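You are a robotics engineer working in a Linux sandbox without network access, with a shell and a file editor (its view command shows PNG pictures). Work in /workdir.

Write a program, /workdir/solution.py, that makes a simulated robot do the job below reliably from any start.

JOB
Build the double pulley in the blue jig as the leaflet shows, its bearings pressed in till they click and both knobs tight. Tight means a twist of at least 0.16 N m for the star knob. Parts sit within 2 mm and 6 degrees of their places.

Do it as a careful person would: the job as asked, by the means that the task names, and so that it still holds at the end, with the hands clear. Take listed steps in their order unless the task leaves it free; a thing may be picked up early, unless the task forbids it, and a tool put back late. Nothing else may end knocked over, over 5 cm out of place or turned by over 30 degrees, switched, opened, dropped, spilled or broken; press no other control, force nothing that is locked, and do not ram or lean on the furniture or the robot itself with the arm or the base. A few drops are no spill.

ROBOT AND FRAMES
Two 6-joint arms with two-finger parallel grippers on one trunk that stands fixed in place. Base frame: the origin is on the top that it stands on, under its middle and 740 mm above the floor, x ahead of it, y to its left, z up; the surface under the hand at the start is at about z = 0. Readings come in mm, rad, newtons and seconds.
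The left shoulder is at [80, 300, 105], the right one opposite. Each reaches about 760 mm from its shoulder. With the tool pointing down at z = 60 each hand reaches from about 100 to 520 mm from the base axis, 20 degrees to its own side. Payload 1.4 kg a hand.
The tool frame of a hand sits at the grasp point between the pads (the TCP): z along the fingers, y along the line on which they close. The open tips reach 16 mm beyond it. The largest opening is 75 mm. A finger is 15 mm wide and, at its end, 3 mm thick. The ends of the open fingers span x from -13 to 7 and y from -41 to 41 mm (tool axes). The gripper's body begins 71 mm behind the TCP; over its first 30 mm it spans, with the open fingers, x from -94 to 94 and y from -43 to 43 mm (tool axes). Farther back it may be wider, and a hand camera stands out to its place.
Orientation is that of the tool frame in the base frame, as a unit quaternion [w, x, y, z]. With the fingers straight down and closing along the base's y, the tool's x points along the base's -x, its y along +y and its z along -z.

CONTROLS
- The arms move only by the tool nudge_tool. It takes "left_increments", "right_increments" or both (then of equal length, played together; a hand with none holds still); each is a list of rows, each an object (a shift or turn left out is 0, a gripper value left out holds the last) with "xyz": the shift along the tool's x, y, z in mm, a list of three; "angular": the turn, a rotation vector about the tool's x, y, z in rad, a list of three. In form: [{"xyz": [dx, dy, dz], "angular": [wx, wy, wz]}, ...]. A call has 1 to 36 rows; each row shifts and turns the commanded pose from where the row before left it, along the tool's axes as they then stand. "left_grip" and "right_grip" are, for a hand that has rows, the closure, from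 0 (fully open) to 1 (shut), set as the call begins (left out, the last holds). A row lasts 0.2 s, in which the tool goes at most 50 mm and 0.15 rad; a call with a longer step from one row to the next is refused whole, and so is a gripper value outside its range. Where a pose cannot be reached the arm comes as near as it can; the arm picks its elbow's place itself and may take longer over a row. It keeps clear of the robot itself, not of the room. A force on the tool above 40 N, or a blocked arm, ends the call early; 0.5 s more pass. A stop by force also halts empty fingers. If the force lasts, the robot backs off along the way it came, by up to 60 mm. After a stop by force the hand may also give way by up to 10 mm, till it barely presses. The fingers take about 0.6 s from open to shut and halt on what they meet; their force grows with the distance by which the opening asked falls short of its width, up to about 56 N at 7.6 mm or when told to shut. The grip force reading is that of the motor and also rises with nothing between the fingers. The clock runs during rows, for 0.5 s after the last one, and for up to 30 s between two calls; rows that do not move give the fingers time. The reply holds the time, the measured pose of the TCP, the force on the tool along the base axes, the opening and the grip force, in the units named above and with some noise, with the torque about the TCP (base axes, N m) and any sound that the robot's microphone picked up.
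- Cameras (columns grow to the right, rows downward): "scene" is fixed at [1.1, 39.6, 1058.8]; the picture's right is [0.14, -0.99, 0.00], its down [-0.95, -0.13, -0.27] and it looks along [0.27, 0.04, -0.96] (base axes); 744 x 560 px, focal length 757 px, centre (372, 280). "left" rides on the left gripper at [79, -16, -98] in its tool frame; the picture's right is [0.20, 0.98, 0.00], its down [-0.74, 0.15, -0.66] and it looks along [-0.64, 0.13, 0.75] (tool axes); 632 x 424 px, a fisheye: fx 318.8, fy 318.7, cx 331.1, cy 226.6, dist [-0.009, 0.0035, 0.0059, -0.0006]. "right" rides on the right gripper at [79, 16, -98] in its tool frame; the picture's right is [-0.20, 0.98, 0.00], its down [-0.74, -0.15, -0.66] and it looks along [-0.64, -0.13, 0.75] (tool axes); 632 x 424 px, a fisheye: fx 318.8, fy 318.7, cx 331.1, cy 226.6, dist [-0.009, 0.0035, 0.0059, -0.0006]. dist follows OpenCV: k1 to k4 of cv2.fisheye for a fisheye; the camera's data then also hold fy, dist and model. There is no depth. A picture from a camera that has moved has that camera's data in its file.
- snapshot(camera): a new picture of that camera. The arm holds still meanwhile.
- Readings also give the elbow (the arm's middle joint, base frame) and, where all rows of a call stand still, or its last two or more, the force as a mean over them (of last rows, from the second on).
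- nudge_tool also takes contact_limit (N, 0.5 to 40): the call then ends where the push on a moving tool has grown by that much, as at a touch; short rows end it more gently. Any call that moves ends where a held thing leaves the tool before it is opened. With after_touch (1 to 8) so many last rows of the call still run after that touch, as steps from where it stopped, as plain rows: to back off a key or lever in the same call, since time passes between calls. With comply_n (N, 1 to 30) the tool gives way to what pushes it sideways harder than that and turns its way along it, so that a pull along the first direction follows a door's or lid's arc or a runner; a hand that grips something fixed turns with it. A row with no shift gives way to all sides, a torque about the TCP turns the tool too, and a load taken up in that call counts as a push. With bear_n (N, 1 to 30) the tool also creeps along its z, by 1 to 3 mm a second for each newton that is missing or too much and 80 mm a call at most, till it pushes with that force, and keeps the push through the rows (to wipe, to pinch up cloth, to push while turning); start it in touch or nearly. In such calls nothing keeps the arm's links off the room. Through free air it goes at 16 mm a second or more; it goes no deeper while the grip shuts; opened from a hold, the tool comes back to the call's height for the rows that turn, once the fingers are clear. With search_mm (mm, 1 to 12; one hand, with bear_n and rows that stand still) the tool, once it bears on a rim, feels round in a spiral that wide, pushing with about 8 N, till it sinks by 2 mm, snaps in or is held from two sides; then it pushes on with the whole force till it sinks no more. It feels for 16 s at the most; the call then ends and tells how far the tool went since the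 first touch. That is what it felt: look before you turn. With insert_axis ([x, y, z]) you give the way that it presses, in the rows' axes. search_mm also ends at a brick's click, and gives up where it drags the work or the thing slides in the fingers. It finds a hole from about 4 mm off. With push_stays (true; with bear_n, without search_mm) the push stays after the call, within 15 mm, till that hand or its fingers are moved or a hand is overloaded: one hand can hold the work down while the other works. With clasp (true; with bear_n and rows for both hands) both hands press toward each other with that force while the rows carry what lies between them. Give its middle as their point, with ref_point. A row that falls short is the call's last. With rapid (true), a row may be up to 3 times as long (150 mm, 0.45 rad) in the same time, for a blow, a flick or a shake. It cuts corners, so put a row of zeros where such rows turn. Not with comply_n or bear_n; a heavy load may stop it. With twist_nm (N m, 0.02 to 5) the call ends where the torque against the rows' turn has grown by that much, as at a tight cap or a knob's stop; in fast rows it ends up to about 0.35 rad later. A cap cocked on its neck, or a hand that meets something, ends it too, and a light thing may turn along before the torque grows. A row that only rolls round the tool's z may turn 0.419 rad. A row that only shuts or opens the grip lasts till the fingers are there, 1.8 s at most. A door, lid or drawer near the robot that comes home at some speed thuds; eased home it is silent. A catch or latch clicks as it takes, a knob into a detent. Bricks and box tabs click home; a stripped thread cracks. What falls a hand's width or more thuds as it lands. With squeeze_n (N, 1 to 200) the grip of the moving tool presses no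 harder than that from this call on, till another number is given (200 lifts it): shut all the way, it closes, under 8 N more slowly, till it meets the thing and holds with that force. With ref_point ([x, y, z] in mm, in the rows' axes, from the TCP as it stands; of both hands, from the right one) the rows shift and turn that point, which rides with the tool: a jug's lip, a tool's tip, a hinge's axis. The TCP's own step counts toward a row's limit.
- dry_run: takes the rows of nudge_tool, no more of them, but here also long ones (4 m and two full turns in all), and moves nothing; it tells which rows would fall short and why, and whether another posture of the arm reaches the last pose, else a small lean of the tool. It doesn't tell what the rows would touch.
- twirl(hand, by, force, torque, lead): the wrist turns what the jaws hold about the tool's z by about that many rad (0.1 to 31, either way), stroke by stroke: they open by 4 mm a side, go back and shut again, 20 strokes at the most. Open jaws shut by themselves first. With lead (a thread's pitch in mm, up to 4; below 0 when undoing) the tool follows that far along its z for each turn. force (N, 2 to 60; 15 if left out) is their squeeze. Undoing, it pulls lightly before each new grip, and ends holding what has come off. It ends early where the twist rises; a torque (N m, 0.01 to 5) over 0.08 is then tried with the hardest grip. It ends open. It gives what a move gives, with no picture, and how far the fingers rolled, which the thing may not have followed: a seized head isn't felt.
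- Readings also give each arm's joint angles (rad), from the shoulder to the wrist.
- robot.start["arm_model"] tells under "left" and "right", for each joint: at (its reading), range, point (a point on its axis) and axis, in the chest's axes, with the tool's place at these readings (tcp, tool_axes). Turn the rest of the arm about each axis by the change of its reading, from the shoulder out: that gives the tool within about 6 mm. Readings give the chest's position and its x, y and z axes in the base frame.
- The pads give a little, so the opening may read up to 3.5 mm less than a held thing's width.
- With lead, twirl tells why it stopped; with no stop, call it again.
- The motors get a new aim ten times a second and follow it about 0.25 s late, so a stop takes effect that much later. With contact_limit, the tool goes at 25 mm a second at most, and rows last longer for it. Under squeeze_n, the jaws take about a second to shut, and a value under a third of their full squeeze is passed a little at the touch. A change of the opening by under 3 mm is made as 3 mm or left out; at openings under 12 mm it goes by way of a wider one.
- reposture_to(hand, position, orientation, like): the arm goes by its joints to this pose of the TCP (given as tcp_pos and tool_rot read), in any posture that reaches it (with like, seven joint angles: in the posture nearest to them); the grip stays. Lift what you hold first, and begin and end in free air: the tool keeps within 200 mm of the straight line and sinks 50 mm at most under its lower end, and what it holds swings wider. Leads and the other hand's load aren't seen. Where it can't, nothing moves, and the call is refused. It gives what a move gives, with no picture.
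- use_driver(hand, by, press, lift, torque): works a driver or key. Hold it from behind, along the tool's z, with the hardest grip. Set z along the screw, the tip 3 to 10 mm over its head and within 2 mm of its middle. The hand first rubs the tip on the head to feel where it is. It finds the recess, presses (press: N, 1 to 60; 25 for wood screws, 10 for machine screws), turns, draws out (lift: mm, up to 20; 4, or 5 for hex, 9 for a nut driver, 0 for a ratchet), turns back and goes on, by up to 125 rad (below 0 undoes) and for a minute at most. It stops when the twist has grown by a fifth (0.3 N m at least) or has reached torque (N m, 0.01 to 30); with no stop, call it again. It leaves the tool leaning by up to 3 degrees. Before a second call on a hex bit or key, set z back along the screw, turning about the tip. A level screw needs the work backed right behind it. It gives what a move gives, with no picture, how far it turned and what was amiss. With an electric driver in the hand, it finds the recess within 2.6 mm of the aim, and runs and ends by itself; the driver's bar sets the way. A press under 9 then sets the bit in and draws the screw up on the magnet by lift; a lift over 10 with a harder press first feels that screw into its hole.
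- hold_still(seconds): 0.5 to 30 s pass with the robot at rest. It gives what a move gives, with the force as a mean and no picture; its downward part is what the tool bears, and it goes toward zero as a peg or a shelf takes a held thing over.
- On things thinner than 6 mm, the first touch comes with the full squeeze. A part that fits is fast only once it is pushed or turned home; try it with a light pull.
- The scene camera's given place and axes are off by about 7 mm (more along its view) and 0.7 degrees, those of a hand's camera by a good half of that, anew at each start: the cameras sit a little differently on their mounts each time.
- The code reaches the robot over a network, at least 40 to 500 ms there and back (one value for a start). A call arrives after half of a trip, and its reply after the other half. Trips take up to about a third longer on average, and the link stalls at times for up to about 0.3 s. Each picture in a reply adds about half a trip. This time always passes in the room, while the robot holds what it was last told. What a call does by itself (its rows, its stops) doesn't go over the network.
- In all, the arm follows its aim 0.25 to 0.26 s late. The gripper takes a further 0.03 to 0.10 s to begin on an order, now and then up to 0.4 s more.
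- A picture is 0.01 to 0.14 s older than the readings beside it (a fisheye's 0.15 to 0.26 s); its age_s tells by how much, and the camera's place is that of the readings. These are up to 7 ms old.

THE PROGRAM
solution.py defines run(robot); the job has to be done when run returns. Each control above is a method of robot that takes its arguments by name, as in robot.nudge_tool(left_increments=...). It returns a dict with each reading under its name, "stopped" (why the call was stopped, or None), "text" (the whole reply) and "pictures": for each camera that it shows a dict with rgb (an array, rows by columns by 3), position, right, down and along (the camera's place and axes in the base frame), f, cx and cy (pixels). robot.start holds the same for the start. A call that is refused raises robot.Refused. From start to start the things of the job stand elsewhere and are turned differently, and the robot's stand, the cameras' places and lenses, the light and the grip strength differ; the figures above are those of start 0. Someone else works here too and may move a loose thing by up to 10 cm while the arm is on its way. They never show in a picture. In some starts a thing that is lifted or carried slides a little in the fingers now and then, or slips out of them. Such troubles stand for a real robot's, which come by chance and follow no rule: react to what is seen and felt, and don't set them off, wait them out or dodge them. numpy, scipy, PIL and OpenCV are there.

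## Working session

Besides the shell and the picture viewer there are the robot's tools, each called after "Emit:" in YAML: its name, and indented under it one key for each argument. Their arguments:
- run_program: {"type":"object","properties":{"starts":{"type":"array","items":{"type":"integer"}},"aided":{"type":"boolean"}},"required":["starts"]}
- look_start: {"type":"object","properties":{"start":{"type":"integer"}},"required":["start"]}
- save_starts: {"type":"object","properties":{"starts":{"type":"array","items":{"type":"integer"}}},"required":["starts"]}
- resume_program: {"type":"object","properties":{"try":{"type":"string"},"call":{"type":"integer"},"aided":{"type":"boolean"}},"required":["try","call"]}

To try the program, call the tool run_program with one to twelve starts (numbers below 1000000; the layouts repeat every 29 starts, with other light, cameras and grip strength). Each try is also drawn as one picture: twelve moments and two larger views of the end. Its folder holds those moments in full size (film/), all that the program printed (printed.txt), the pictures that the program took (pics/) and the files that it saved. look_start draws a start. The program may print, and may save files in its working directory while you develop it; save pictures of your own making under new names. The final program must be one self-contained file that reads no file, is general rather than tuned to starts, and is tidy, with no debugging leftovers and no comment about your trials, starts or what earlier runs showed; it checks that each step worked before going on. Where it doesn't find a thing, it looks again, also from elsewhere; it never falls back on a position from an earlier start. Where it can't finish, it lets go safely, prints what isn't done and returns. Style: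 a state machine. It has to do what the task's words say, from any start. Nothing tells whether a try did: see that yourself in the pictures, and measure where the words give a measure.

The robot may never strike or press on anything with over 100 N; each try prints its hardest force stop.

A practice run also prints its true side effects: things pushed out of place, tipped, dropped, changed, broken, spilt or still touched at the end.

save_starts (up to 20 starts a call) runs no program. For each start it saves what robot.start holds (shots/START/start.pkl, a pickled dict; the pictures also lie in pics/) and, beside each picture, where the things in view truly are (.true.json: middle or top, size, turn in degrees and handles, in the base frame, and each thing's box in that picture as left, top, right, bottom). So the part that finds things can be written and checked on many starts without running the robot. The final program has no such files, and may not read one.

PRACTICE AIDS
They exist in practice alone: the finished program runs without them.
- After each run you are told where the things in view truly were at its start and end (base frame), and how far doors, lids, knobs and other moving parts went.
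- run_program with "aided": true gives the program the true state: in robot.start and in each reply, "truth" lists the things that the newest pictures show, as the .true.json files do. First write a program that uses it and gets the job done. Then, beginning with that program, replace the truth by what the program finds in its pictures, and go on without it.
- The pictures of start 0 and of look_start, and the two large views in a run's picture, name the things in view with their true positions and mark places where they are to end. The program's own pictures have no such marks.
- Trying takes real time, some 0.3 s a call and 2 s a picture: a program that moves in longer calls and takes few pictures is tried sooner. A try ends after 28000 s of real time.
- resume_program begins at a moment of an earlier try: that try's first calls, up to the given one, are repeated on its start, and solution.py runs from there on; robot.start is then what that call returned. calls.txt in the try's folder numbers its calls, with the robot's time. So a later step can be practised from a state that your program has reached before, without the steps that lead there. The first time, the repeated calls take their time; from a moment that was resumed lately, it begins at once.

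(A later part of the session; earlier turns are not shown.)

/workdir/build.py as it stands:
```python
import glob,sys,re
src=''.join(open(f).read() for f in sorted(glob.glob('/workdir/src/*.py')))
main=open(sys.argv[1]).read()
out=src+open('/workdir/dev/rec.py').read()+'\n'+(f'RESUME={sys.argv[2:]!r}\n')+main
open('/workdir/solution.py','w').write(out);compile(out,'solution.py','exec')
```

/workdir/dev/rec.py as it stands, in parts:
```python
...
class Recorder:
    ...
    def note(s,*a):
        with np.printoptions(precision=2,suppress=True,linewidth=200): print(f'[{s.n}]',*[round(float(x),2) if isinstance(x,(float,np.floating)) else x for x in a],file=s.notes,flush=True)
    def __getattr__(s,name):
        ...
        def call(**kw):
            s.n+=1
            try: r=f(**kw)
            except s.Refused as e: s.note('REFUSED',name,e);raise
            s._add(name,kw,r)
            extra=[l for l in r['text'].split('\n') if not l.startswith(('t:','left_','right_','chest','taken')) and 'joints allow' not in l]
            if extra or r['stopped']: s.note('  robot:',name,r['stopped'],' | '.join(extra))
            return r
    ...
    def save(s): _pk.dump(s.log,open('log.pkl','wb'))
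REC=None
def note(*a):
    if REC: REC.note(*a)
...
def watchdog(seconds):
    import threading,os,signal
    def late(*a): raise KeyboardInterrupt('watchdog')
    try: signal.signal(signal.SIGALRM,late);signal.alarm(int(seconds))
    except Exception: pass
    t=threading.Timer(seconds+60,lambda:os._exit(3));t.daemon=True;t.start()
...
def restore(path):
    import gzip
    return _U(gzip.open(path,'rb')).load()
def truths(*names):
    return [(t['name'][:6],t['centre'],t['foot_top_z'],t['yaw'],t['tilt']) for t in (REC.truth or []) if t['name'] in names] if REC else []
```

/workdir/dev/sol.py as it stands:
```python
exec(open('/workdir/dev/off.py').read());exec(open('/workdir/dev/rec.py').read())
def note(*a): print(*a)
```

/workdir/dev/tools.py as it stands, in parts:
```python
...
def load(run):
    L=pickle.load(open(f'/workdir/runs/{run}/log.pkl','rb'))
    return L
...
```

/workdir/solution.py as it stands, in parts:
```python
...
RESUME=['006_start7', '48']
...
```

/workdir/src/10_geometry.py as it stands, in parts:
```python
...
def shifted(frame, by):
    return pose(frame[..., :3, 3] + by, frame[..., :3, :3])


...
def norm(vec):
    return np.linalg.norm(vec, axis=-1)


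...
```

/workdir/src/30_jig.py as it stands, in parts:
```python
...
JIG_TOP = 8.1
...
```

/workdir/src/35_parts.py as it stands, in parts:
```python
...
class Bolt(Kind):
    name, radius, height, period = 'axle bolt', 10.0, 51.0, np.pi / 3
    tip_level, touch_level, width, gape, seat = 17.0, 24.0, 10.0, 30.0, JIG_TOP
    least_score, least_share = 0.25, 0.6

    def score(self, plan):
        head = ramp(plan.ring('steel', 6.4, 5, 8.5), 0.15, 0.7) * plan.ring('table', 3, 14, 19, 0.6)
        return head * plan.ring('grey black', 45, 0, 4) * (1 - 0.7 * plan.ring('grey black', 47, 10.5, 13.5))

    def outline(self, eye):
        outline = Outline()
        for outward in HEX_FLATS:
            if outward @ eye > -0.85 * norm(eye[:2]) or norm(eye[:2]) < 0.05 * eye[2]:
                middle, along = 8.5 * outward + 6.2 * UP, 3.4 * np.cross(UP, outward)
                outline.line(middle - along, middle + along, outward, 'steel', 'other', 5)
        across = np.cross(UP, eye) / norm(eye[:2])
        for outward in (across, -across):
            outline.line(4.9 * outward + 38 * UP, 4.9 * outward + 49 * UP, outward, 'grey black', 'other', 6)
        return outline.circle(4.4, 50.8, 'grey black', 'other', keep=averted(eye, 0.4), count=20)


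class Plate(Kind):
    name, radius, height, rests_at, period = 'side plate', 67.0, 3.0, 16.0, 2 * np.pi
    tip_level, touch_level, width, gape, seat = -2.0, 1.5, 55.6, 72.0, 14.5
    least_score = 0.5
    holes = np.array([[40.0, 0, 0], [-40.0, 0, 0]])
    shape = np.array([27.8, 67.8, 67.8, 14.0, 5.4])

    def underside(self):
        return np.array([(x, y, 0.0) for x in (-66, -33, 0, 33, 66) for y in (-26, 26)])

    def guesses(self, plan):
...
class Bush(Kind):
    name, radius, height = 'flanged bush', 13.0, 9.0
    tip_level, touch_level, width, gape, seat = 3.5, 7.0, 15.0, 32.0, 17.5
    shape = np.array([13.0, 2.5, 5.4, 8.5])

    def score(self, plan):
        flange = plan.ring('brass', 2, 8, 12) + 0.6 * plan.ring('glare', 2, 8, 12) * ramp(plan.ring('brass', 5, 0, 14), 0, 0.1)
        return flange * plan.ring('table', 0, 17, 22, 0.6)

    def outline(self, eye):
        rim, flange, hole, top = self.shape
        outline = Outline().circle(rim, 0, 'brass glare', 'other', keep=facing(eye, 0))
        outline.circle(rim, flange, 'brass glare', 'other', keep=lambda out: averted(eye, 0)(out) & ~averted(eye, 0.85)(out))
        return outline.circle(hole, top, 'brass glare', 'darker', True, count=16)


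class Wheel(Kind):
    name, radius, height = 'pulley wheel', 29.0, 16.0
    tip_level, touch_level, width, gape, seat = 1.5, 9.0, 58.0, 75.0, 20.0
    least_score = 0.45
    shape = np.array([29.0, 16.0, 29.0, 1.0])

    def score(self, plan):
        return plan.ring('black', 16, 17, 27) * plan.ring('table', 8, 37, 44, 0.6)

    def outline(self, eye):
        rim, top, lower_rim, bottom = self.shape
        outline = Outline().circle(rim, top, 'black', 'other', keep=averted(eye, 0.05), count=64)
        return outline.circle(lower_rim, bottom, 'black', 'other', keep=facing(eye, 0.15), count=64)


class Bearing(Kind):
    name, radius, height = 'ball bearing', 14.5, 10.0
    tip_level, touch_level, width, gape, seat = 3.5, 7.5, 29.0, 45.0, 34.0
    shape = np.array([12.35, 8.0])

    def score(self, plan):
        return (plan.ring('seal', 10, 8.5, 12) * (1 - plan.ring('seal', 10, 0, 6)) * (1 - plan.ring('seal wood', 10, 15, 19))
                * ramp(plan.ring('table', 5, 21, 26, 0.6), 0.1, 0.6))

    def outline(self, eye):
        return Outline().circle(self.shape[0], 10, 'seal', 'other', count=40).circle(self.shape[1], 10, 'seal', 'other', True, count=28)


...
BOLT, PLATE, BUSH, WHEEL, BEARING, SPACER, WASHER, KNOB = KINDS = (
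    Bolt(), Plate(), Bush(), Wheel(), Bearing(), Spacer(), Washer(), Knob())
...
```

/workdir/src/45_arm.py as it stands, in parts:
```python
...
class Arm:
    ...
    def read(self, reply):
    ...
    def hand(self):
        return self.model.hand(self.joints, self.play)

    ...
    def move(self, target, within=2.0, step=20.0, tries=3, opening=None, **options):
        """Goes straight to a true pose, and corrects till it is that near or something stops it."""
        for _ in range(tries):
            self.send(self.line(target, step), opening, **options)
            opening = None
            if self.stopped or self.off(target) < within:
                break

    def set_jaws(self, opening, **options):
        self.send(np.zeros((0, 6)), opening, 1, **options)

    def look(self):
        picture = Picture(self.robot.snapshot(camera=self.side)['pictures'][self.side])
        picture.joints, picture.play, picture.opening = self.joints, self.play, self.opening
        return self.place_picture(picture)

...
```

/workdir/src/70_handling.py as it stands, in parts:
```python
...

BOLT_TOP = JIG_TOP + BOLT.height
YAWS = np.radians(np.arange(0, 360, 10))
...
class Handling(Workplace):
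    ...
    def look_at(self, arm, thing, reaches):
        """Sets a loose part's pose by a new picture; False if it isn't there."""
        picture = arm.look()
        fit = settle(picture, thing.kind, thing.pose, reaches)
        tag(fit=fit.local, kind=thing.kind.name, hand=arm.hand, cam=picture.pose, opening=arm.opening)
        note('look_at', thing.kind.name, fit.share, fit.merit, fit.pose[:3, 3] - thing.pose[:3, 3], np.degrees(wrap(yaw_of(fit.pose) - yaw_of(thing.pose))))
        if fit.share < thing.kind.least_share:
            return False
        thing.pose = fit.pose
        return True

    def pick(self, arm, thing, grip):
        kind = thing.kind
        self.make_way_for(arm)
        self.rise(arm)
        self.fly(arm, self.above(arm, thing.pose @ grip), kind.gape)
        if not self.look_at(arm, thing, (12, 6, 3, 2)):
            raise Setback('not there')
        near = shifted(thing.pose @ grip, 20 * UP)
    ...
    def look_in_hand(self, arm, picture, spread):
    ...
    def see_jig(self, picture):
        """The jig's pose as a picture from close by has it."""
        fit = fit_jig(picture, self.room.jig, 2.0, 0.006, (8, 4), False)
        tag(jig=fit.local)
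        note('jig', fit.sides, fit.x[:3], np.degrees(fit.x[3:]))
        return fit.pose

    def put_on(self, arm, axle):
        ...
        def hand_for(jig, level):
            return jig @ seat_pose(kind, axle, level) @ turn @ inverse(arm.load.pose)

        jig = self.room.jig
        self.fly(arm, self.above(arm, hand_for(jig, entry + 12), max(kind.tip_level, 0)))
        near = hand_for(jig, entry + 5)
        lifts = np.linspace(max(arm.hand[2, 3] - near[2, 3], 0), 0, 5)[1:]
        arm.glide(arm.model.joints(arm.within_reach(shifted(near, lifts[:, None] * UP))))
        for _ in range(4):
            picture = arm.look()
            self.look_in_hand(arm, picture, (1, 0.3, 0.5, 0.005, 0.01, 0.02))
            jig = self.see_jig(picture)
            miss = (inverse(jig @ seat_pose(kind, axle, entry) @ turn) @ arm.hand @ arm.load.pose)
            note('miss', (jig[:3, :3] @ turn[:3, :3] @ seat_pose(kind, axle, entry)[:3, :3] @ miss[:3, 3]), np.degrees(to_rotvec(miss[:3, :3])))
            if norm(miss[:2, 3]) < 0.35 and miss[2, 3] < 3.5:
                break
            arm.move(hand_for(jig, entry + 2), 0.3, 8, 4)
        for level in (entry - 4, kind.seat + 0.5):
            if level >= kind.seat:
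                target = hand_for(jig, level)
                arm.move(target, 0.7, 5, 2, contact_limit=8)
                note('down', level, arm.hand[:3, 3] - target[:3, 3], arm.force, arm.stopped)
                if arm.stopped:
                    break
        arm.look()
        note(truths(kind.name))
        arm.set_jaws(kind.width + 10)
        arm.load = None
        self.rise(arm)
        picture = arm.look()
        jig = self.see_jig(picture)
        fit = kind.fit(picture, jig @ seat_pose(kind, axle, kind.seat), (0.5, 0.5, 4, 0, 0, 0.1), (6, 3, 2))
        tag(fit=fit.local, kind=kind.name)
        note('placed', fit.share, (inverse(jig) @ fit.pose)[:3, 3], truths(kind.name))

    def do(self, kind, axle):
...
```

```bash
cd /workdir && grep -v '] fly' runs/009_start7/notes.txt | cut -c1-130
```

```text
[51] zero [0. 0. 0.] [-0.1  0.   0. ] [-0.1 -0.3  0.4 -0.1  0.   0.1] 104.8
[52] zero [0. 0. 0.] [0. 0. 0.] [0. 0. 0. 0. 0. 0.] 105.7
[53] zero [0. 0. 0.] [0. 0. 0.] [0. 0. 0. 0. 0. 0.] 106.7
[54] zero [0. 0. 0.] [0. 0. 0.] [0. 0. 0. 0. 0. 0.] 107.6
[55] zero [0. 0. 0.] [0. 0. 0.] [0. 0. 0. 0. 0. 0.] 108.5
[56] zero [0. 0. 0.] [0. 0. 0.] [0. 0. 0. 0. 0. 0.] 109.5
[57] hold [0. 0. 0.]
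[58] hold [0. 0. 0.]
[59] hold [0. 0. 0.]
[60]  [0.3 0.  0. ] [ 0.7  0.2 -0.4] [ 1.4  2.3 -1.3 -0.9 -0.  -1.4] 115.6
[61]  [0.3 0.  0. ] [0. 0. 0.] [0. 0. 0. 0. 0. 0.] 116.6
[62]  [0.3 0.  0. ] [0.5 0.  0.1] [ 0.6  1.7 -2.6  0.9 -0.  -0.6] 117.5
[63]  [0.3 0.  0. ] [0. 0. 0.] [0. 0. 0. 0. 0. 0.] 118.4
[64]  [0.3 0.  0. ] [0. 0. 0.] [0. 0. 0. 0. 0. 0.] 119.3
[65]  [0.3 0.  0. ] [ 0.6  0.  -0.1] [ 1.6  1.5 -1.4 -0.7 -1.9 -1.6] 120.3
[66]  [0.3 0.  0. ] [ 1.1 -0.1  0.1] [ 0.7  2.2 -3.6 -0.5  0.7 -0.6] 121.3
[67]  [0.3 0.  0. ] [ 1.  -0.5  0. ] [ 0.1  4.1 -5.3  1.1  0.   1.9] 122.2
[68]  [0.3 0.  0. ] [0.1 0.  0. ] [ 0.1  0.4 -0.5  0.1 -0.  -0.1] 123.1
[69]  [0.3 0.  0. ] [0. 0. 0.] [0. 0. 0. 0. 0. 0.] 124.1
[70]  [-0.3 -0.  -0. ] [0. 0. 0.] [0. 0. 0. 0. 0. 0.] 125.0
[71]  [-0.3 -0.  -0. ] [0. 0. 0.] [0. 0. 0. 0. 0. 0.] 125.9
[72]  [-0.3 -0.  -0. ] [0. 0. 0.] [0. 0. 0. 0. 0. 0.] 126.9
[73]  [-0.3 -0.  -0. ] [-0.5 -0.4  0. ] [-1.9 -1.   1.3 -0.3  0.  -0.1] 127.8
[74]  [-0.3 -0.  -0. ] [-0.8  0.5 -0.1] [ 0.8 -1.8  3.   0.6 -0.8 -0.8] 128.8
[75]  [-0.3 -0.  -0. ] [0. 0. 0.] [0. 0. 0. 0. 0. 0.] 129.7
[76]  [-0.3 -0.  -0. ] [-0.8  0.  -0.4] [-2.1 -1.8  3.9 -1.3  1.9  0.1] 130.6
[77]  [-0.3 -0.  -0. ] [-0.1  0.   0. ] [-0.1 -0.4  0.4 -0.1  0.   0.1] 131.5
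[78]  [-0.3 -0.  -0. ] [-1.2  1.  -0.1] [ 1.3 -5.7  7.6 -1.9 -0.  -1.3] 132.4
[79]  [-0.3 -0.  -0. ] [ 0.  -0.1  0.3] [-0.3  0.  -1.2  1.2  0.   0.3] 133.4
[80]  [0.  0.3 0. ] [-0.2  0.  -0.4] [-0.2 -0.5  2.3 -1.7  0.   0.2] 134.3
[81]  [0.  0.3 0. ] [0. 0. 0.] [0. 0. 0. 0. 0. 0.] 135.2
[82]  [0.  0.3 0. ] [0. 0. 0.] [0. 0. 0. 0. 0. 0.] 136.2
[83]  [0.  0.3 0. ] [0. 0. 0.] [0. 0. 0. 0. 0. 0.] 137.2
[84]  [0.  0.3 0. ] [0. 0. 0.] [0. 0. 0. 0. 0. 0.] 138.1
[85]  [0.  0.3 0. ] [0.4 0.6 0.2] [ 2.3  0.3 -1.2  0.9 -0.  -0.3] 139.1
[86]  [0.  0.3 0. ] [0. 0. 0.] [0. 0. 0. 0. 0. 0.] 140.0
[87]  [0.  0.3 0. ] [0.  0.5 0.5] [ 1.4 -1.  -0.8  1.8 -0.  -1.4] 140.9
[88]  [0.  0.3 0. ] [ 0.   0.7 -0.3] [ 1.9 -0.9  2.4 -1.4 -0.  -1.9] 141.8
[89]  [0.  0.3 0. ] [-0.1  0.   0. ] [-0.1 -0.4  0.4 -0.1  0.   0.1] 142.8
[90]  [-0.  -0.3 -0. ] [0. 0. 0.] [0. 0. 0. 0. 0. 0.] 143.8
[91]  [-0.  -0.3 -0. ] [0. 0. 0.] [0. 0. 0. 0. 0. 0.] 144.7
[92]  [-0.  -0.3 -0. ] [-0.3 -0.1 -0.4] [-0.5  1.1  0.5  0.2 -0.7 -1.5] 145.6
[93]  [-0.  -0.3 -0. ] [0. 0. 0.] [ 0.4  1.7 -1.9  2.  -0.7 -0.4] 146.6
[94]  [-0.  -0.3 -0. ] [ 0.6 -0.9  1. ] [-2.7 -0.3 -4.3  0.9  1.5  0.7] 147.5
[95]  [-0.  -0.3 -0. ] [ 0.  -0.1  0. ] [-0.3  0.2 -0.2  0.   0.   0.3] 148.5
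[96]  [-0.  -0.3 -0. ] [0. 0. 0.] [0. 0. 0. 0. 0. 0.] 149.4
[97]  [-0.  -0.3 -0. ] [0. 0. 0.] [0. 0. 0. 0. 0. 0.] 150.3
[98]  [-0.  -0.3 -0. ] [-0.1 -0.4  0. ] [-1.2  0.3 -0.3  0.1  0.   1.2] 151.3
[99]  [-0.  -0.3 -0. ] [-0.6 -0.9 -0.2] [-3.4 -0.5  1.5 -1.   0.   1.4] 152.2
[100]  [0.  0.  0.3] [0.  0.1 0. ] [ 0.5 -0.3  0.4 -0.1  0.   1.5] 153.2
[101]  [0.  0.  0.3] [0. 0. 0.] [0. 0. 0. 0. 0. 0.] 154.1
[102]  [0.  0.  0.3] [0. 0. 0.] [0. 0. 0. 0. 0. 0.] 155.1
[103]  [0.  0.  0.3] [-0.2  0.1  0.3] [ 0.4  0.8 -1.8  2.9 -0.8 -0.4] 156.0
[104]  [0.  0.  0.3] [0. 0. 0.] [0. 0. 0. 0. 0. 0.] 157.0
[105]  [0.  0.  0.3] [0. 0. 0.] [0. 0. 0. 0. 0. 0.] 157.9
[106]  [0.  0.  0.3] [0.1 0.1 1. ] [ 0.4 -0.2 -3.7  3.9 -0.  -0.4] 158.9
[107]  [0.  0.  0.3] [0. 0. 0.] [0. 0. 0. 0. 0. 0.] 159.8
[108]  [0.  0.  0.3] [ 0.2 -1.   0.4] [-3.1  0.5 -2.5  0.2  0.8  1.1] 160.8
[109]  [0.  0.  0.3] [0.1 0.  0. ] [ 1.  -0.3  0.4 -0.8 -1.9 -1. ] 161.7
[110]  [-0.  -0.  -0.3] [0. 0. 0.] [0. 0. 0. 0. 0. 0.] 162.6
[111]  [-0.  -0.  -0.3] [ 0.1  0.1 -0.1] [ 0.4  0.2  0.1 -0.3 -0.  -0.4] 163.6
[112]  [-0.  -0.  -0.3] [0. 0. 0.] [0. 0. 0. 0. 0. 0.] 164.5
[113]  [-0.  -0.  -0.3] [0. 0. 0.] [0. 0. 0. 0. 0. 0.] 165.4
[114]  [-0.  -0.  -0.3] [-0.4  0.2 -0.5] [-0.6 -1.   3.2 -1.5  1.9  2.6] 166.4
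[115]  [-0.  -0.  -0.3] [0. 0. 0.] [0. 0. 0. 0. 0. 0.] 167.3
[116]  [-0.  -0.  -0.3] [0. 0. 0.] [0. 0. 0. 0. 0. 0.] 168.2
[117]  [-0.  -0.  -0.3] [-0.2  0.  -0.7] [-0.2 -0.4  3.3 -2.9  0.   0.2] 169.2
[118]  [-0.  -0.  -0.3] [0.4 0.2 0. ] [ 1.   1.1 -1.4  0.3 -0.  -1. ] 170.1
[119]  [-0.  -0.  -0.3] [-0.4 -0.1 -1. ] [-0.7 -0.8  5.1 -4.2  0.   0.7] 171.1
[120]  [2. 0. 0.] [ 2.2 -0.4  1. ] [  2.3   5.3 -11.1   3.2  -1.1  -0.3] 172.0
[121] zero [0. 0. 0.] [ 0.  -0.1 -0.1] [-0.3  0.2  0.2 -0.3  0.   0.3] 172.9
[122] zero [0. 0. 0.] [0. 0. 0.] [0. 0. 0. 0. 0. 0.] 173.8
[123]  [-2.  0.  0.] [-1.2  0.8 -0.3] [ 0.2 -2.9  5.2  0.3  1.1 -0.2] 174.8
[124] zero [0. 0. 0.] [0. 0. 0.] [0. 0. 0. 0. 0. 0.] 175.7
[125] zero [0. 0. 0.] [0. 0. 0.] [0. 0. 0. 0. 0. 0.] 176.6
[126]  [2. 0. 0.] [ 0.9  0.1 -0.3] [ 1.6  3.  -2.6 -0.4 -0.   0.4] 177.6
[127] zero [0. 0. 0.] [ 0.3 -0.1  0.1] [ 0.1  1.2 -1.9  0.7 -0.  -0.1] 178.5
[128] zero [0. 0. 0.] [0. 0. 0.] [0. 0. 0. 0. 0. 0.] 179.4
[129]  [-2.  0.  0.] [-2.   0.3 -0.4] [-2.  -7.  10.6 -3.5  0.  -2. ] 180.4
[130] zero [0. 0. 0.] [-0.1  0.   0.1] [-0.1 -0.4  0.1  0.3  0.   0.1] 181.3
[131] zero [0. 0. 0.] [0. 0. 0.] [0. 0. 0. 0. 0. 0.] 182.3
[132]  [0. 2. 0.] [0.7 1.3 0.3] [ 4.6  0.2 -1.5  1.3 -0.  -2.6] 183.9
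[133] zero [0. 0. 0.] [-0.4  0.2 -0.4] [ 0.1 -1.5  3.5 -2.  -0.  -0.1] 184.8
[134] zero [0. 0. 0.] [0. 0. 0.] [0. 0. 0. 0. 0. 0.] 185.7
[135]  [ 0. -2.  0.] [-0.6 -1.6  0.4] [-5.5  0.4 -2.1  1.7  0.   1.5] 187.2
[136] zero [0. 0. 0.] [0. 0. 0.] [0. 0. 0. 0. 0. 0.] 188.2
[137] zero [0. 0. 0.] [0. 0. 0.] [0. 0. 0. 0. 0. 0.] 189.1
[138]  [0. 2. 0.] [ 0.6  1.1 -0.2] [ 4.2  0.3  0.5 -0.7 -0.  -0.2] 190.6
[139] zero [0. 0. 0.] [0. 0. 0.] [0. 0. 0. 0. 0. 0.] 191.5
[140] zero [0. 0. 0.] [0. 0. 0.] [0. 0. 0. 0. 0. 0.] 192.5
[141]  [ 0. -2.  0.] [ 0.  -0.7  0.1] [-1.8  2.9 -3.7  2.7 -0.7 -0.2] 194.0
[142] zero [0. 0. 0.] [0.1 0.  0. ] [ 0.1  0.3 -0.4  0.1 -0.  -0.1] 194.9
[143] zero [0. 0. 0.] [0. 0. 0.] [0. 0. 0. 0. 0. 0.] 195.9
```

```bash
cd /workdir && python - <<'E'
import re
s=open('src/35_parts.py').read()
s=s.replace("17.0, 24.0, 10.0, 30.0, JIG_TOP","17.0, 24.0, 10.0, 30.0, 10.0").replace("-2.0, 1.5, 55.6, 72.0, 14.5","-2.0, 1.5, 55.6, 72.0, 16.4")
s=s.replace("3.5, 7.0, 15.0, 32.0, 17.5","4.6, 7.0, 15.0, 32.0, 19.4").replace("1.5, 9.0, 58.0, 75.0, 20.0","1.5, 9.0, 58.0, 75.0, 22.4")
s=s.replace("3.5, 7.5, 29.0, 45.0, 34.0","3.5, 7.5, 29.0, 45.0, 34.0")
open('src/35_parts.py','w').write(s)
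s=open('src/70_handling.py').read()
s=s.replace("BOLT_TOP = JIG_TOP + BOLT.height","BOLT_TOP = BOLT.seat + BOLT.height")
a=s.index("        for _ in range(4):\n            picture = arm.look()");b=s.index("        arm.look()\n        note(truths(kind.name))")
s=s[:a]+'''        picture = arm.look()
        self.look_in_hand(arm, picture, (1, 0.3, 0.5, 0.005, 0.01, 0.02))
        jig = self.see_jig(picture)
        for k, off in enumerate(OFFS):
            d = off * np.array([np.cos(k * 2.2), np.sin(k * 2.2), 0])
            arm.move(shifted(hand_for(jig, entry + 2), d), 0.7, 8, 5)
            m0 = arm.hand[:3, 3] - hand_for(jig, entry)[:3, 3]
            arm.move(shifted(hand_for(jig, entry - 6), d), 0.7, 3, 1, contact_limit=8)
            note('TOL', off, m0, arm.hand[:3, 3] - hand_for(jig, entry)[:3, 3], arm.force, bool(arm.stopped))
            if off:
                arm.move(shifted(hand_for(jig, entry + 3), d), 1.5, 8, 1)
        picture = arm.look()
        self.look_in_hand(arm, picture, (1, 0.3, 0.5, 0.005, 0.01, 0.02))
        arm.move(hand_for(jig, kind.seat - 5), 0.7, 5, 1, contact_limit=8)
        note('down', arm.hand[:3, 3] - hand_for(jig, 0)[:3, 3], arm.force, bool(arm.stopped))
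'''+s[b:]
s=s.replace("arm.set_jaws(kind.width + 10)","arm.set_jaws(min(arm.opening + 12, 75))")
open('src/70_handling.py','w').write(s)
s=open('dev/rec.py').read()
s=s.replace("""if extra or r['stopped']: s.note('  robot:',name,r['stopped'],' | '.join(extra))""","""if extra: s.note('  robot:',name,' | '.join(extra).split('; the commanded')[0].replace('the force on the tool changed by as much as was asked','contact'))""")
open('dev/rec.py','w').write(s)
E
cat > tmp/m2.py <<'E'
OFFS=(1,1,1.5,1.5,2,2,2.5,2.5,0)
def run(robot):
    global REC
    watchdog(1200);robot=REC=Recorder(robot,int(RESUME[1]))
    try:
        w=restore(f'/workdir/runs/{RESUME[0]}/ck_{RESUME[1]}.pkl');w.__class__=Handling
        for kind,axle in ((BUSH,0),(BUSH,1),(WHEEL,0),(WHEEL,1),(BEARING,0)):
            w.do(kind,axle)
    except BaseException: print(_tb.format_exc()[-300:])
    robot.save()
E
python build.py tmp/m2.py 008_start7 139
```

```text
(no output)
```

Emit:
resume_program:
  try: "008_start7"
  call: 139
  aided: true

```text
start 7: the program ran to its end; ended at 594 s after 341 calls; force stops 0; side effects: none; picture: runs/010_start7/film.png
truly, at the start (base frame, mm): side plate middle [221.0, 386.0, 18.0], turned -72.0 degrees; side plate middle [306.0, 414.0, 18.0], turned -72.0 degrees; axle bolt middle [372.0, -89.0, 26.0], turned 115.0 degrees; flanged bush middle [443.0, 134.0, 5.0], turned 16.0 degrees; pulley wheel middle [411.0, -166.0, 8.0], turned -83.0 degrees; spacer middle [320.0, -96.0, 4.0], turned 98.0 degrees; washer middle [297.0, -283.0, 17.0], turned -70.0 degrees; axle bolt middle [443.0, 355.0, 26.0], turned 105.0 degrees; flanged bush middle [192.0, 35.0, 5.0], turned 49.0 degrees; pulley wheel middle [204.0, 214.0, 8.0], turned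 -153.0 degrees; spacer middle [119.0, 26.0, 4.0], turned -2.0 degrees; washer middle [346.0, -265.0, 17.0], turned -70.0 degrees; ball bearing middle [213.0, -176.0, 5.0], turned -11.0 degrees; star knob middle [152.0, 116.0, 11.0], turned -7.0 degrees; ball bearing middle [571.0, -105.0, 5.0], turned -59.0 degrees; star knob middle [336.0, -29.0, 11.0], turned -115.0 degrees
truly, at the end (base frame, mm): side plate middle [327.0, 124.0, 18.0], turned -90.0 degrees; side plate middle [306.0, 414.0, 18.0], turned -72.0 degrees; axle bolt middle [328.0, 85.0, 36.0], turned 150.0 degrees; flanged bush middle [328.0, 85.0, 24.0], turned 10.0 degrees; pulley wheel middle [328.0, 85.0, 30.0], turned -37.0 degrees; spacer middle [320.0, -96.0, 4.0], turned 98.0 degrees; washer middle [297.0, -283.0, 17.0], turned -70.0 degrees; axle bolt middle [328.0, 165.0, 36.0], turned 90.0 degrees; pulley wheel middle [328.0, 165.0, 30.0], turned -156.0 degrees; spacer middle [119.0, 26.0, 4.0], turned -2.0 degrees; washer middle [346.0, -265.0, 17.0], turned -70.0 degrees; ball bearing middle [328.0, 164.0, 40.0], turned -11.0 degrees; star knob middle [152.0, 116.0, 11.0], turned -7.0 degrees; ball bearing middle [571.0, -105.0, 5.0], turned -59.0 degrees; star knob middle [336.0, -29.0, 11.0], turned -115.0 degrees; washer pegs middle [322.0, -274.0, 10.0], turned -70.0 degrees
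```

```bash
cd /workdir && grep -v -e '] fly' -e 'contact$' -e look_at -e 'near off' runs/010_start7/notes.txt | cut -c1-230
```

```text
[139] DO flanged bush 0 left [0.   1.25 0.4  1.73] [175.95  37.49]
[146] grasp off [-0.6   0.01 -0.07] [-2.1  0.7  0. ]
[147] gripped 14.6 15.5 [ 0.27 -0.44  0.31] [-0.1 -0.5  2.5]
[149] in hand 0.65 0.53 [-0.48  0.04 -0.71] [ 0.   -1.14] [-0.32  0.04 21.24] 14.6 [('flange', [443.0, 134.0, 5.0], [0.0, 9.0], 16.0, 0), ('flange', [192.0, 33.0, 87.0], [82.0, 91.0], 50.0, 0)]
[149] CHECKPOINT picked
[152] in hand 0.59 0.46 [-0.02  0.11 -0.05] [-0.01 -0.02] [-0.3   0.15 21.29] 14.6 [('flange', [443.0, 134.0, 5.0], [0.0, 9.0], 16.0, 0), ('flange', [326.0, 166.0, 73.0], [69.0, 78.0], 46.0, 1)]
[152] jig [24 24 24 19] [ 0.17 -0.72  0.09] [-0.04  0.38  0.03]
[154] TOL 1 [1.07 0.16 1.48] [ 0.62 -0.2  -5.55] [0.1 0.6 0.3] False
[160] TOL 1 [-0.31  1.15  1.94] [-0.2   0.15 -5.41] [0.1 0.3 0.7] False
[164] TOL 1.5 [-0.   -1.46  2.19] [-0.26 -1.36 -4.63] [ 0.1 -0.1  0.8] False
[170] TOL 1.5 [1.11 0.8  2.29] [ 1.04  0.37 -6.15] [0.2 0.4 0.7] False
[173] TOL 2 [-1.68  0.84  1.94] [-0.31  0.63 -4.78] [0.  0.3 1.2] False
[180] TOL 2 [ 0.62 -1.7   2.61] [ 0.45 -1.2  -4.55] [-0.1  0.1  0.9] False
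[183] TOL 2.5 [1.94 1.53 1.79] [ 1.87  1.56 -2.92] [ 0.8 -0.1  1.7] False
[190] TOL 2.5 [-2.58  0.69  1.44] [-0.79 -0.57 -5.39] [1.3 0.6 1.9] False
[197] TOL 0 [-0.27 -0.54  2.41] [ 0.63  0.67 -5.04] [ 1.  -1.5  0.4] False
[198] in hand 0.68 0.52 [ 0.39 -0.01 -0.04] [0.02 0.03] [-0.69  0.14 21.32] 14.6 [('flange', [443.0, 134.0, 5.0], [0.0, 9.0], 16.0, 0), ('flange', [327.0, 165.0, 62.0], [57.0, 67.0], 47.0, 2)]
[199] down [ 0.81  0.84 16.94] [-2.4  0.4  0.1] True
[200] [('flange', [443.0, 134.0, 5.0], [0.0, 9.0], 16.0, 0), ('flange', [327.0, 165.0, 24.0], [20.0, 29.0], 47.0, 0)]
[203] jig [24 24 24 22] [ 0.18 -0.25  0.31] [-0.08  0.38 -0.02]
[203] placed 0.76 [ 0.24 39.51 17.33] [('flange', [443.0, 134.0, 5.0], [0.0, 9.0], 16.0, 0), ('flange', [327.0, 164.0, 24.0], [19.0, 28.0], 46.0, 0)]
[203] CHECKPOINT placed
[203] DO flanged bush 1 left [0.4  1.73] [432.17 121.68]
[210] grasp off [ 0.34 -0.56  0.96] [-0.6  0.  -1.4]
[211] gripped 14.3 16.1 [0.57 0.58 0.31] [ 0.1 -0.4 -0.1]
[213] in hand 0.45 0.39 [-0.21 -0.16 -0.51] [ 0.02 -0.8 ] [-0.28 -0.15 22.07] 14.3 [('flange', [444.0, 134.0, 89.0], [84.0, 93.0], 15.0, 0), ('flange', [327.0, 164.0, 24.0], [19.0, 28.0], 46.0, 0)]
[213] CHECKPOINT picked
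[216] in hand 0.55 0.43 [-0.05  0.15 -0.15] [ 0.01 -0.06] [-0.24  0.   22.21] 14.3 [('flange', [327.0, 87.0, 72.0], [67.0, 77.0], 12.0, 1), ('flange', [327.0, 164.0, 24.0], [19.0, 28.0], 46.0, 0)]
[216] jig [ 7 23 24 15] [ 0.4  -0.44  0.13] [-0.19  0.01 -0.04]
[220] TOL 1 [1.11 0.01 1.65] [ 0.36  0.07 -4.27] [ 1.  -0.5  1. ] False
[227] TOL 1 [-0.51  1.22  1.56] [-0.4   0.53 -4.64] [ 1.1 -0.6  1.1] False
[234] TOL 1.5 [ 0.13 -1.68  2.97] [-0.54 -1.42 -5.36] [0.4 0.7 1.3] False
[238] TOL 1.5 [1.32 0.4  2.33] [ 0.91  0.75 -4.76] [-0.4 -0.5  0.9] False
[244] TOL 2 [-1.28  1.29  2.1 ] [-0.54 -0.27 -5.05] [0.7 0.  1.4] False
[250] TOL 2 [-0.14 -2.01  1.66] [-0.64 -1.2  -5.05] [ 0.2 -1.3  0.6] False
[257] TOL 2.5 [2.19 1.26 2.14] [ 1.12  0.63 -6.27] [ 1.8 -1.7  0. ] False
[264] TOL 2.5 [-2.42  1.22  3.1 ] [-3.15 -0.44 -1.26] [-0.6  0.6  0.7] True
[270] TOL 0 [-0.07 -0.29  1.75] [-0.15 -0.3  -6.35] [ 0.4 -0.2  0.5] False
[271] in hand 0.69 0.6 [2.12 0.08 0.14] [ 0.   -0.02] [-2.36  0.08 22.05] 14.3 [('flange', [328.0, 86.0, 61.0], [55.0, 66.0], 10.0, 4), ('flange', [327.0, 164.0, 24.0], [19.0, 28.0], 46.0, 0)]
[272] down [ 0.49  0.18 17.72] [0.  0.7 1.1] True
[273] [('flange', [328.0, 84.0, 24.0], [19.0, 28.0], 10.0, 0), ('flange', [327.0, 164.0, 24.0], [19.0, 29.0], 46.0, 0)]
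[276] jig [ 8 20 24 19] [-0.16 -1.    0.04] [-0.17  0.03 -0.09]
[276] placed 0.75 [  0.18 -40.42  17.27] [('flange', [328.0, 84.0, 24.0], [19.0, 28.0], 10.0, 0), ('flange', [328.0, 164.0, 24.0], [19.0, 28.0], 46.0, 0)]
[276] CHECKPOINT placed
[276] DO pulley wheel 0 left [0.   1.25 1.8  1.25] [196.47 217.02]
[283] grasp off [-0.76  0.47  0.32] [1.5 4.1 9.4]
[284] gripped 58.5 16.6 [ 0.15 -0.91 -0.3 ] [ 2.  -1.2  8. ]
[286] in hand 1.0 0.96 [ 0.07 -0.01 -0.55] [0.19 0.28] [-0.79  0.02 18.37] 58.1 [('pulley', [411.0, -166.0, 8.0], [0.0, 16.0], -83.0, 0), ('pulley', [206.0, 213.0, 87.0], [79.0, 96.0], -153.0, 1)]
[286] CHECKPOINT picked
[289] in hand 0.96 0.9 [ 0.12  0.02 -0.05] [0.03 0.14] [-0.9   0.04 18.42] 58.1 [('pulley', [411.0, -166.0, 8.0], [0.0, 16.0], -83.0, 0), ('pulley', [326.0, 165.0, 76.0], [68.0, 85.0], -156.0, 0)]
[289] jig [18 24 24 15] [ 0.46 -0.21  0.22] [0.01 0.42 0.01]
[295] TOL 1 [ 0.96 -0.01  1.62] [ 0.49  0.49 -5.27] [ 0.6 -0.9 -0.3] False
[302] TOL 1 [-0.58  0.93  2.04] [-0.31  0.54 -4.18] [0.2 0.4 0.3] False
[307] TOL 1.5 [-0.39 -1.77  2.42] [-0.51 -1.73 -6.71] [-0.6  1.   0.4] False
[312] TOL 1.5 [1.   0.32 1.83] [ 1.84  0.62 -4.33] [-0.8 -0.5  1.5] False
[317] TOL 2 [-1.29  1.04  2.09] [-1.53  1.57 -4.96] [-0.3  0.3  1.2] False
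[324] TOL 2 [ 0.28 -1.47  1.42] [ 0.49 -2.26 -6.11] [0.  0.5 0.7] False
[331] TOL 2.5 [2.25 0.99 2.12] [ 1.02  1.87 -5.4 ] [ 1.  -0.3  0. ] False
[337] TOL 2.5 [-2.92  0.53  2.1 ] [-3.02  0.7  -5.37] [ 2.2 -1.1  0.2] False
[341] TOL 0 [-0.31  0.05  1.62] [ 0.73 -0.07 -6.4 ] [ 3.1 -2.2  0. ] False
[342] in hand 0.98 0.9 [0.06 0.02 0.  ] [0.02 0.1 ] [-0.94  0.06 18.42] 58.1 [('pulley', [411.0, -166.0, 8.0], [0.0, 16.0], -83.0, 0), ('pulley', [328.0, 165.0, 65.0], [57.0, 73.0], -156.0, 0)]
[343] down [-0.93 -0.03 19.53] [0.8 1.1 3.1] False
[344] [('pulley', [411.0, -166.0, 8.0], [0.0, 16.0], -83.0, 0), ('pulley', [326.0, 165.0, 30.0], [22.0, 38.0], -156.0, 0)]
[347] jig [24 24 24 19] [-0.46 -0.8   0.35] [-0.06  0.47  0.01]
[347] placed 0.98 [-0.9  40.33 19.45] [('pulley', [411.0, -166.0, 8.0], [0.0, 16.0], -83.0, 0), ('pulley', [326.0, 165.0, 30.0], [22.0, 38.0], -156.0, 0)]
[347] CHECKPOINT placed
[347] DO pulley wheel 1 right [1.8 0.2] [ 382.9  -174.91]
[355] grasp off [-0.14  0.45  0.66] [-2.9  1.3  5.2]
[356] gripped 57.5 16.7 [ 0.17 -0.61 -0.1 ] [-2.6 -0.8  6.6]
[358] in hand 1.0 0.97 [-0.47 -0.2   0.02] [-0.08  0.14] [ 2.25 -0.21 19.01] 57.5 [('pulley', [410.0, -168.0, 90.0], [81.0, 98.0], -84.0, 0), ('pulley', [326.0, 165.0, 30.0], [22.0, 38.0], -156.0, 0)]
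[358] CHECKPOINT picked
[361] in hand 0.88 0.85 [-0.02 -0.02  0.03] [-0.    0.01] [ 2.27 -0.23 18.97] 57.5 [('pulley', [326.0, 84.0, 74.0], [65.0, 83.0], -37.0, 1), ('pulley', [326.0, 165.0, 30.0], [22.0, 38.0], -156.0, 0)]
[361] jig [10 24 24  7] [-0.18  0.11  0.53] [0.26 0.2  0.06]
[364] TOL 1 [ 1.02 -0.44  1.94] [ 0.88  0.16 -6.42] [ 1.9  2.1 -0.2] False
[367] TOL 1 [-0.81  0.27  1.78] [-1.06  0.02 -5.81] [1.2 2.3 0.7] False
[374] TOL 1.5 [-1.16 -2.32  0.5 ] [-0.78 -1.7  -0.61] [1.2 3.1 0.9] True
[381] TOL 1.5 [1.52 0.83 2.43] [ 0.34 -0.14 -7.13] [2.8 4.7 2. ] False
[385] TOL 2 [-1.07  1.19  1.66] [-0.85  1.77 -2.23] [-1.7 -1.7 -1.7] True
[392] TOL 2 [ 0.19 -1.5   3.61] [-0.05 -1.77 -7.42] [-0.2 -0.3 -0.9] True
[398] TOL 2.5 [1.93 1.21 1.62] [1.7  1.13 0.83] [ 0.5  1.4 -0.7] True
[403] TOL 2.5 [-2.44  0.74  2.49] [-3.19 -0.51 -5.98] [3.9 5.7 0.1] False
[410] TOL 0 [-0.25  0.21  2.36] [-0.73 -0.23 -6.81] [1.6 1.8 0.3] True
[411] in hand 0.9 0.87 [ 0.01 -0.    0.  ] [ 0.02 -0.09] [ 2.24 -0.23 18.98] 57.5 [('pulley', [327.0, 84.0, 64.0], [56.0, 72.0], -37.0, 0), ('pulley', [326.0, 165.0, 30.0], [22.0, 38.0], -156.0, 0)]
[412] down [ 0.62  0.56 20.09] [-4.6 -5.4 -0.9] True
[413] [('pulley', [328.0, 85.0, 31.0], [23.0, 39.0], -37.0, 0), ('pulley', [326.0, 165.0, 30.0], [22.0, 38.0], -156.0, 0)]
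[416] jig [11 22 22 12] [-0.4   0.25 -0.26] [0.14 0.24 0.12]
[416] placed 0.93 [  0.18 -39.56  20.34] [('pulley', [328.0, 85.0, 30.0], [22.0, 38.0], -37.0, 0), ('pulley', [326.0, 165.0, 30.0], [22.0, 38.0], -156.0, 0)]
[416] CHECKPOINT placed
[416] DO ball bearing 0 left [0.27 1.25  inf 2.55] [ 186.53 -173.55]
[423] grasp off [-0.14 -0.57  0.03] [-0.4  3.5  0.3]
[424] gripped 29.2 17.3 [-0.23 -0.47 -0.71] [-0.3  0.3  2.4]
[426] in hand 0.94 0.87 [ 0.12 -0.08  0.54] [ 0.1  -0.55] [-0.64 -0.07 18.99] 28.9 [('ball b', [212.0, -177.0, 87.0], [80.0, 94.0], -11.0, 7), ('ball b', [571.0, -105.0, 5.0], [0.0, 10.0], -59.0, 0)]
[426] CHECKPOINT picked
[429] in hand 0.95 0.9 [-0.02 -0.01  0.03] [-0.01  0.06] [-0.62 -0.08 18.96] 28.9 [('ball b', [326.0, 165.0, 73.0], [68.0, 78.0], -14.0, 1), ('ball b', [571.0, -105.0, 5.0], [0.0, 10.0], -59.0, 0)]
[429] jig [13 16  6 13] [ 0.48 -0.77  0.09] [-0.05  0.07 -0.02]
[433] TOL 1 [ 1.44 -0.35  1.68] [ 0.81 -0.08 -4.64] [ 0.2  0.  -0.4] False
[437] TOL 1 [-0.51  0.66  2.22] [-0.04  0.44 -5.02] [ 0.2 -0.3  0.4] False
[443] TOL 1.5 [-0.48 -1.51  2.3 ] [ 0.03 -0.47 -4.93] [ 1.1  0.2 -0.1] False
[450] TOL 1.5 [1.69 0.98 1.67] [ 0.99  0.62 -6.03] [ 2.4 -1.4  0.4] False
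[454] TOL 2 [-1.82  1.12  2.22] [-2.41  1.07 -0.77] [-2.7  0.7 -0.1] True
[458] TOL 2 [-0.37 -2.03  1.58] [-0.59 -2.25 -1.84] [-0.5  0.5 -0.3] True
[463] TOL 2.5 [2.15 1.8  2.08] [ 0.59  0.93 -2.63] [-0.1 -0.3  0.2] True
[469] TOL 2.5 [-2.03  0.42  2.14] [-2.98  0.74 -3.61] [-1.1  0.2  6.6] False
[474] TOL 0 [-0.18 -0.14  2.28] [-0.31  0.08 -5.04] [-0.3 -0.5  1.2] False
[475] in hand 0.98 0.84 [0.29 0.06 1.3 ] [ 0.02 -0.94] [-1.02 -0.02 17.65] 28.9 [('ball b', [327.0, 164.0, 64.0], [59.0, 70.0], -12.0, 1), ('ball b', [571.0, -105.0, 5.0], [0.0, 10.0], -59.0, 0)]
[476] down [-0.41  0.01 36.64] [-2.   0.2 -0.3] True
[477] [('ball b', [327.0, 165.0, 44.0], [38.0, 49.0], -12.0, 1), ('ball b', [571.0, -105.0, 5.0], [0.0, 10.0], -59.0, 0)]
[480] jig [21 16  6 17] [ 0.22 -0.19  0.05] [-0.1   0.15  0.05]
[480] placed 0.79 [-0.2  39.85 33.23] [('ball b', [328.0, 164.0, 40.0], [33.0, 47.0], -11.0, 6), ('ball b', [571.0, -105.0, 5.0], [0.0, 10.0], -59.0, 0)]
[480] CHECKPOINT placed
```

```bash
cd /workdir && cat > tmp/z.py <<'E'
exec(open('/workdir/dev/sol.py').read())
for run in ('008_start7','010_start7'):
  L=load(run);last=None
  for e in L:
    t=e['tags']
    if e['name']=='nudge_tool':
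        last=e['reply']
        if 'squeeze_n' in e['kw']:
            s='left' if 'left_grip' in e['kw'] else 'right';print('   grip read z',last[s+'_tcp_pos'][2])
    if e['name']=='snapshot' and 'hand' in t:
        s=e['kw']['camera'];p=t['cam']@t['fit'];T=[x for x in e['reply']['truth'] if x['name']==t['kind']]
        T=min(T,key=lambda x:norm(np.array(x['centre'])-p[:3,3]))
        print(e['n'],s[0],t['kind'][:6],'hand z %.1f read z %.1f'%(t['hand'][2,3],last[s+'_tcp_pos'][2]),'model',p[:3,3],'truth',T['centre'],T['foot_top_z'],'open',t['opening'])
E
python tmp/z.py
```

```text
50 l axle b hand z 103.3 read z 104.5 model [443.29 343.3   -0.04] truth [443.0, 355.0, 26.0] [0.0, 51.0] open 30.3
52 l axle b hand z 53.3 read z 54.6 model [443.72 343.05  -0.32] truth [443.0, 355.0, 26.0] [0.0, 51.0] open 30.3
   grip read z 33.3
57 l axle b hand z 116.0 read z 117.3 model [444.92 343.39  83.29] truth [444.0, 354.0, 110.0] [84.0, 136.0] open 8.5
60 l axle b hand z 54.0 read z 53.9 model [319.95 160.05  21.15] truth [328.0, 166.0, 47.0] [21.0, 72.0] open 8.5
65 l axle b hand z 48.8 read z 48.8 model [319.36 159.78  16.  ] truth [328.0, 166.0, 41.0] [16.0, 67.0] open 8.5
75 r axle b hand z 104.6 read z 105.1 model [348.82 -95.68  -0.14] truth [372.0, -89.0, 26.0] [0.0, 51.0] open 29.6
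77 r axle b hand z 54.4 read z 54.9 model [348.24 -95.69  -0.47] truth [372.0, -89.0, 26.0] [0.0, 51.0] open 29.6
   grip read z 34.2
83 r axle b hand z 116.6 read z 117.1 model [348.29 -94.11  82.65] truth [372.0, -89.0, 109.0] [83.0, 134.0] open 8.5
86 r axle b hand z 53.4 read z 55.2 model [315.43  81.05  19.28] truth [328.0, 87.0, 45.0] [19.0, 71.0] open 8.5
91 r axle b hand z 52.6 read z 54.4 model [316.64  80.63  18.53] truth [330.0, 85.0, 43.0] [17.0, 69.0] open 8.5
96 r axle b hand z 49.8 read z 51.6 model [314.6   81.43  15.73] truth [329.0, 86.0, 40.0] [15.0, 66.0] open 8.5
106 l side p hand z 104.4 read z 101.3 model [224.51 387.36  16.7 ] truth [221.0, 386.0, 18.0] [16.0, 19.0] open 71.7
108 l side p hand z 50.8 read z 47.9 model [224.61 387.57  16.74] truth [221.0, 386.0, 18.0] [16.0, 19.0] open 71.7
   grip read z 27.1
113 l side p hand z 98.5 read z 95.5 model [224.62 387.35  85.87] truth [220.0, 385.0, 86.0] [84.0, 87.0] open 55.8
116 l side p hand z 77.4 read z 76.7 model [316.41 121.45  64.69] truth [326.0, 125.0, 67.0] [64.0, 69.0] open 55.8
121 l side p hand z 73.9 read z 73.2 model [318.26 120.2   61.09] truth [328.0, 124.0, 63.0] [61.0, 65.0] open 55.8
126 l side p hand z 74.2 read z 73.5 model [316.21 121.06  61.49] truth [326.0, 125.0, 63.0] [61.0, 65.0] open 55.8
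131 l side p hand z 74.8 read z 74.1 model [317.9  120.74  62.04] truth [328.0, 125.0, 64.0] [62.0, 66.0] open 55.8
141 l flange hand z 103.0 read z 102.6 model [175.99  37.49  -0.05] truth [192.0, 35.0, 5.0] [0.0, 9.0] open 33.0
143 l flange hand z 40.1 read z 40.0 model [176.98  37.42  -0.34] truth [192.0, 35.0, 5.0] [0.0, 9.0] open 33.0
   grip read z 19.5
149 l flange hand z 102.3 read z 102.0 model [177.05  36.    82.75] truth [191.0, 33.0, 87.0] [83.0, 92.0] open 25.5
152 l flange hand z 84.9 read z 84.5 model [318.19 160.35  65.28] truth [325.0, 165.0, 72.0] [68.0, 77.0] open 25.5
157 l flange hand z 80.1 read z 79.8 model [319.71 159.34  60.43] truth [327.0, 164.0, 68.0] [63.0, 72.0] open 25.5
162 l flange hand z 80.0 read z 79.7 model [319.14 159.41  60.33] truth [326.0, 164.0, 67.0] [62.0, 72.0] open 25.5
167 l flange hand z 80.3 read z 80.0 model [321.08 159.63  60.57] truth [328.0, 164.0, 67.0] [63.0, 72.0] open 25.5
181 l flange hand z 105.6 read z 107.4 model [432.44 122.99  -0.26] truth [443.0, 134.0, 5.0] [0.0, 9.0] open 32.0
183 l flange hand z 39.5 read z 41.4 model [433.04 123.05  -0.89] truth [443.0, 134.0, 5.0] [0.0, 9.0] open 32.0
   grip read z 18.8
141 l flange hand z 103.2 read z 102.8 model [175.83  37.54  -0.04] truth [192.0, 35.0, 5.0] [0.0, 9.0] open 33.0
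143 l flange hand z 40.3 read z 40.3 model [176.64  37.14  -0.28] truth [192.0, 35.0, 5.0] [0.0, 9.0] open 33.0
   grip read z 20.7
149 l flange hand z 103.7 read z 103.4 model [177.29  35.43  82.49] truth [192.0, 33.0, 87.0] [82.0, 91.0] open 14.6
152 l flange hand z 88.3 read z 88.0 model [318.82 160.92  67.03] truth [326.0, 166.0, 73.0] [69.0, 78.0] open 14.6
198 l flange hand z 77.3 read z 77.1 model [320.67 160.5   55.98] truth [327.0, 165.0, 62.0] [57.0, 67.0] open 14.6
205 l flange hand z 104.9 read z 106.7 model [432.09 123.05  -0.3 ] truth [443.0, 134.0, 5.0] [0.0, 9.0] open 31.6
207 l flange hand z 40.2 read z 42.1 model [432.72 122.25  -1.01] truth [443.0, 134.0, 5.0] [0.0, 9.0] open 31.6
   grip read z 22.8
213 l flange hand z 104.7 read z 106.5 model [433.48 122.8   82.68] truth [444.0, 134.0, 89.0] [84.0, 93.0] open 14.3
216 l flange hand z 90.0 read z 90.3 model [315.07  81.46  67.79] truth [327.0, 87.0, 72.0] [67.0, 77.0] open 14.3
271 l flange hand z 77.1 read z 77.5 model [315.98  82.03  55.03] truth [328.0, 86.0, 61.0] [55.0, 66.0] open 14.3
278 l pulley hand z 104.8 read z 102.6 model [198.25 216.17  -0.48] truth [204.0, 214.0, 8.0] [0.0, 16.0] open 75.1
280 l pulley hand z 39.8 read z 37.9 model [198.86 215.97  -0.59] truth [204.0, 214.0, 8.0] [0.0, 16.0] open 75.1
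   grip read z 15.3
286 l pulley hand z 97.4 read z 95.2 model [201.03 215.25  79.03] truth [206.0, 213.0, 87.0] [79.0, 96.0] open 58.1
289 l pulley hand z 84.7 read z 84.4 model [318.82 160.95  66.32] truth [326.0, 165.0, 76.0] [68.0, 85.0] open 58.1
342 l pulley hand z 73.3 read z 73.0 model [320.91 160.26  54.83] truth [328.0, 165.0, 65.0] [57.0, 73.0] open 58.1
350 r pulley hand z 103.4 read z 103.9 model [ 385.01 -175.35   -3.39] truth [411.0, -166.0, 8.0] [0.0, 16.0] open 75.1
352 r pulley hand z 35.4 read z 36.0 model [ 385.05 -175.42   -3.83] truth [411.0, -166.0, 8.0] [0.0, 16.0] open 75.1
   grip read z 15.8
358 r pulley hand z 97.8 read z 98.3 model [ 384.49 -176.13   78.69] truth [410.0, -168.0, 90.0] [81.0, 98.0] open 57.5
361 r pulley hand z 83.6 read z 85.4 model [314.4   79.63  64.53] truth [326.0, 84.0, 74.0] [65.0, 83.0] open 57.5
411 r pulley hand z 73.6 read z 75.4 model [314.24  80.27  54.54] truth [327.0, 84.0, 64.0] [56.0, 72.0] open 57.5
419 l ball b hand z 105.1 read z 108.2 model [ 185.73 -172.87   -0.11] truth [213.0, -176.0, 5.0] [0.0, 10.0] open 44.5
421 l ball b hand z 36.7 read z 40.2 model [ 185.39 -173.89    0.19] truth [213.0, -176.0, 5.0] [0.0, 10.0] open 44.5
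   grip read z 22.5
426 l ball b hand z 101.2 read z 104.3 model [ 184.87 -174.17   82.28] truth [212.0, -177.0, 87.0] [80.0, 94.0] open 28.9
429 l ball b hand z 85.6 read z 85.4 model [318.5  160.28  66.69] truth [326.0, 165.0, 73.0] [68.0, 78.0] open 28.9
475 l ball b hand z 75.0 read z 74.8 model [319.68 160.16  57.31] truth [327.0, 164.0, 64.0] [59.0, 70.0] open 28.9
```

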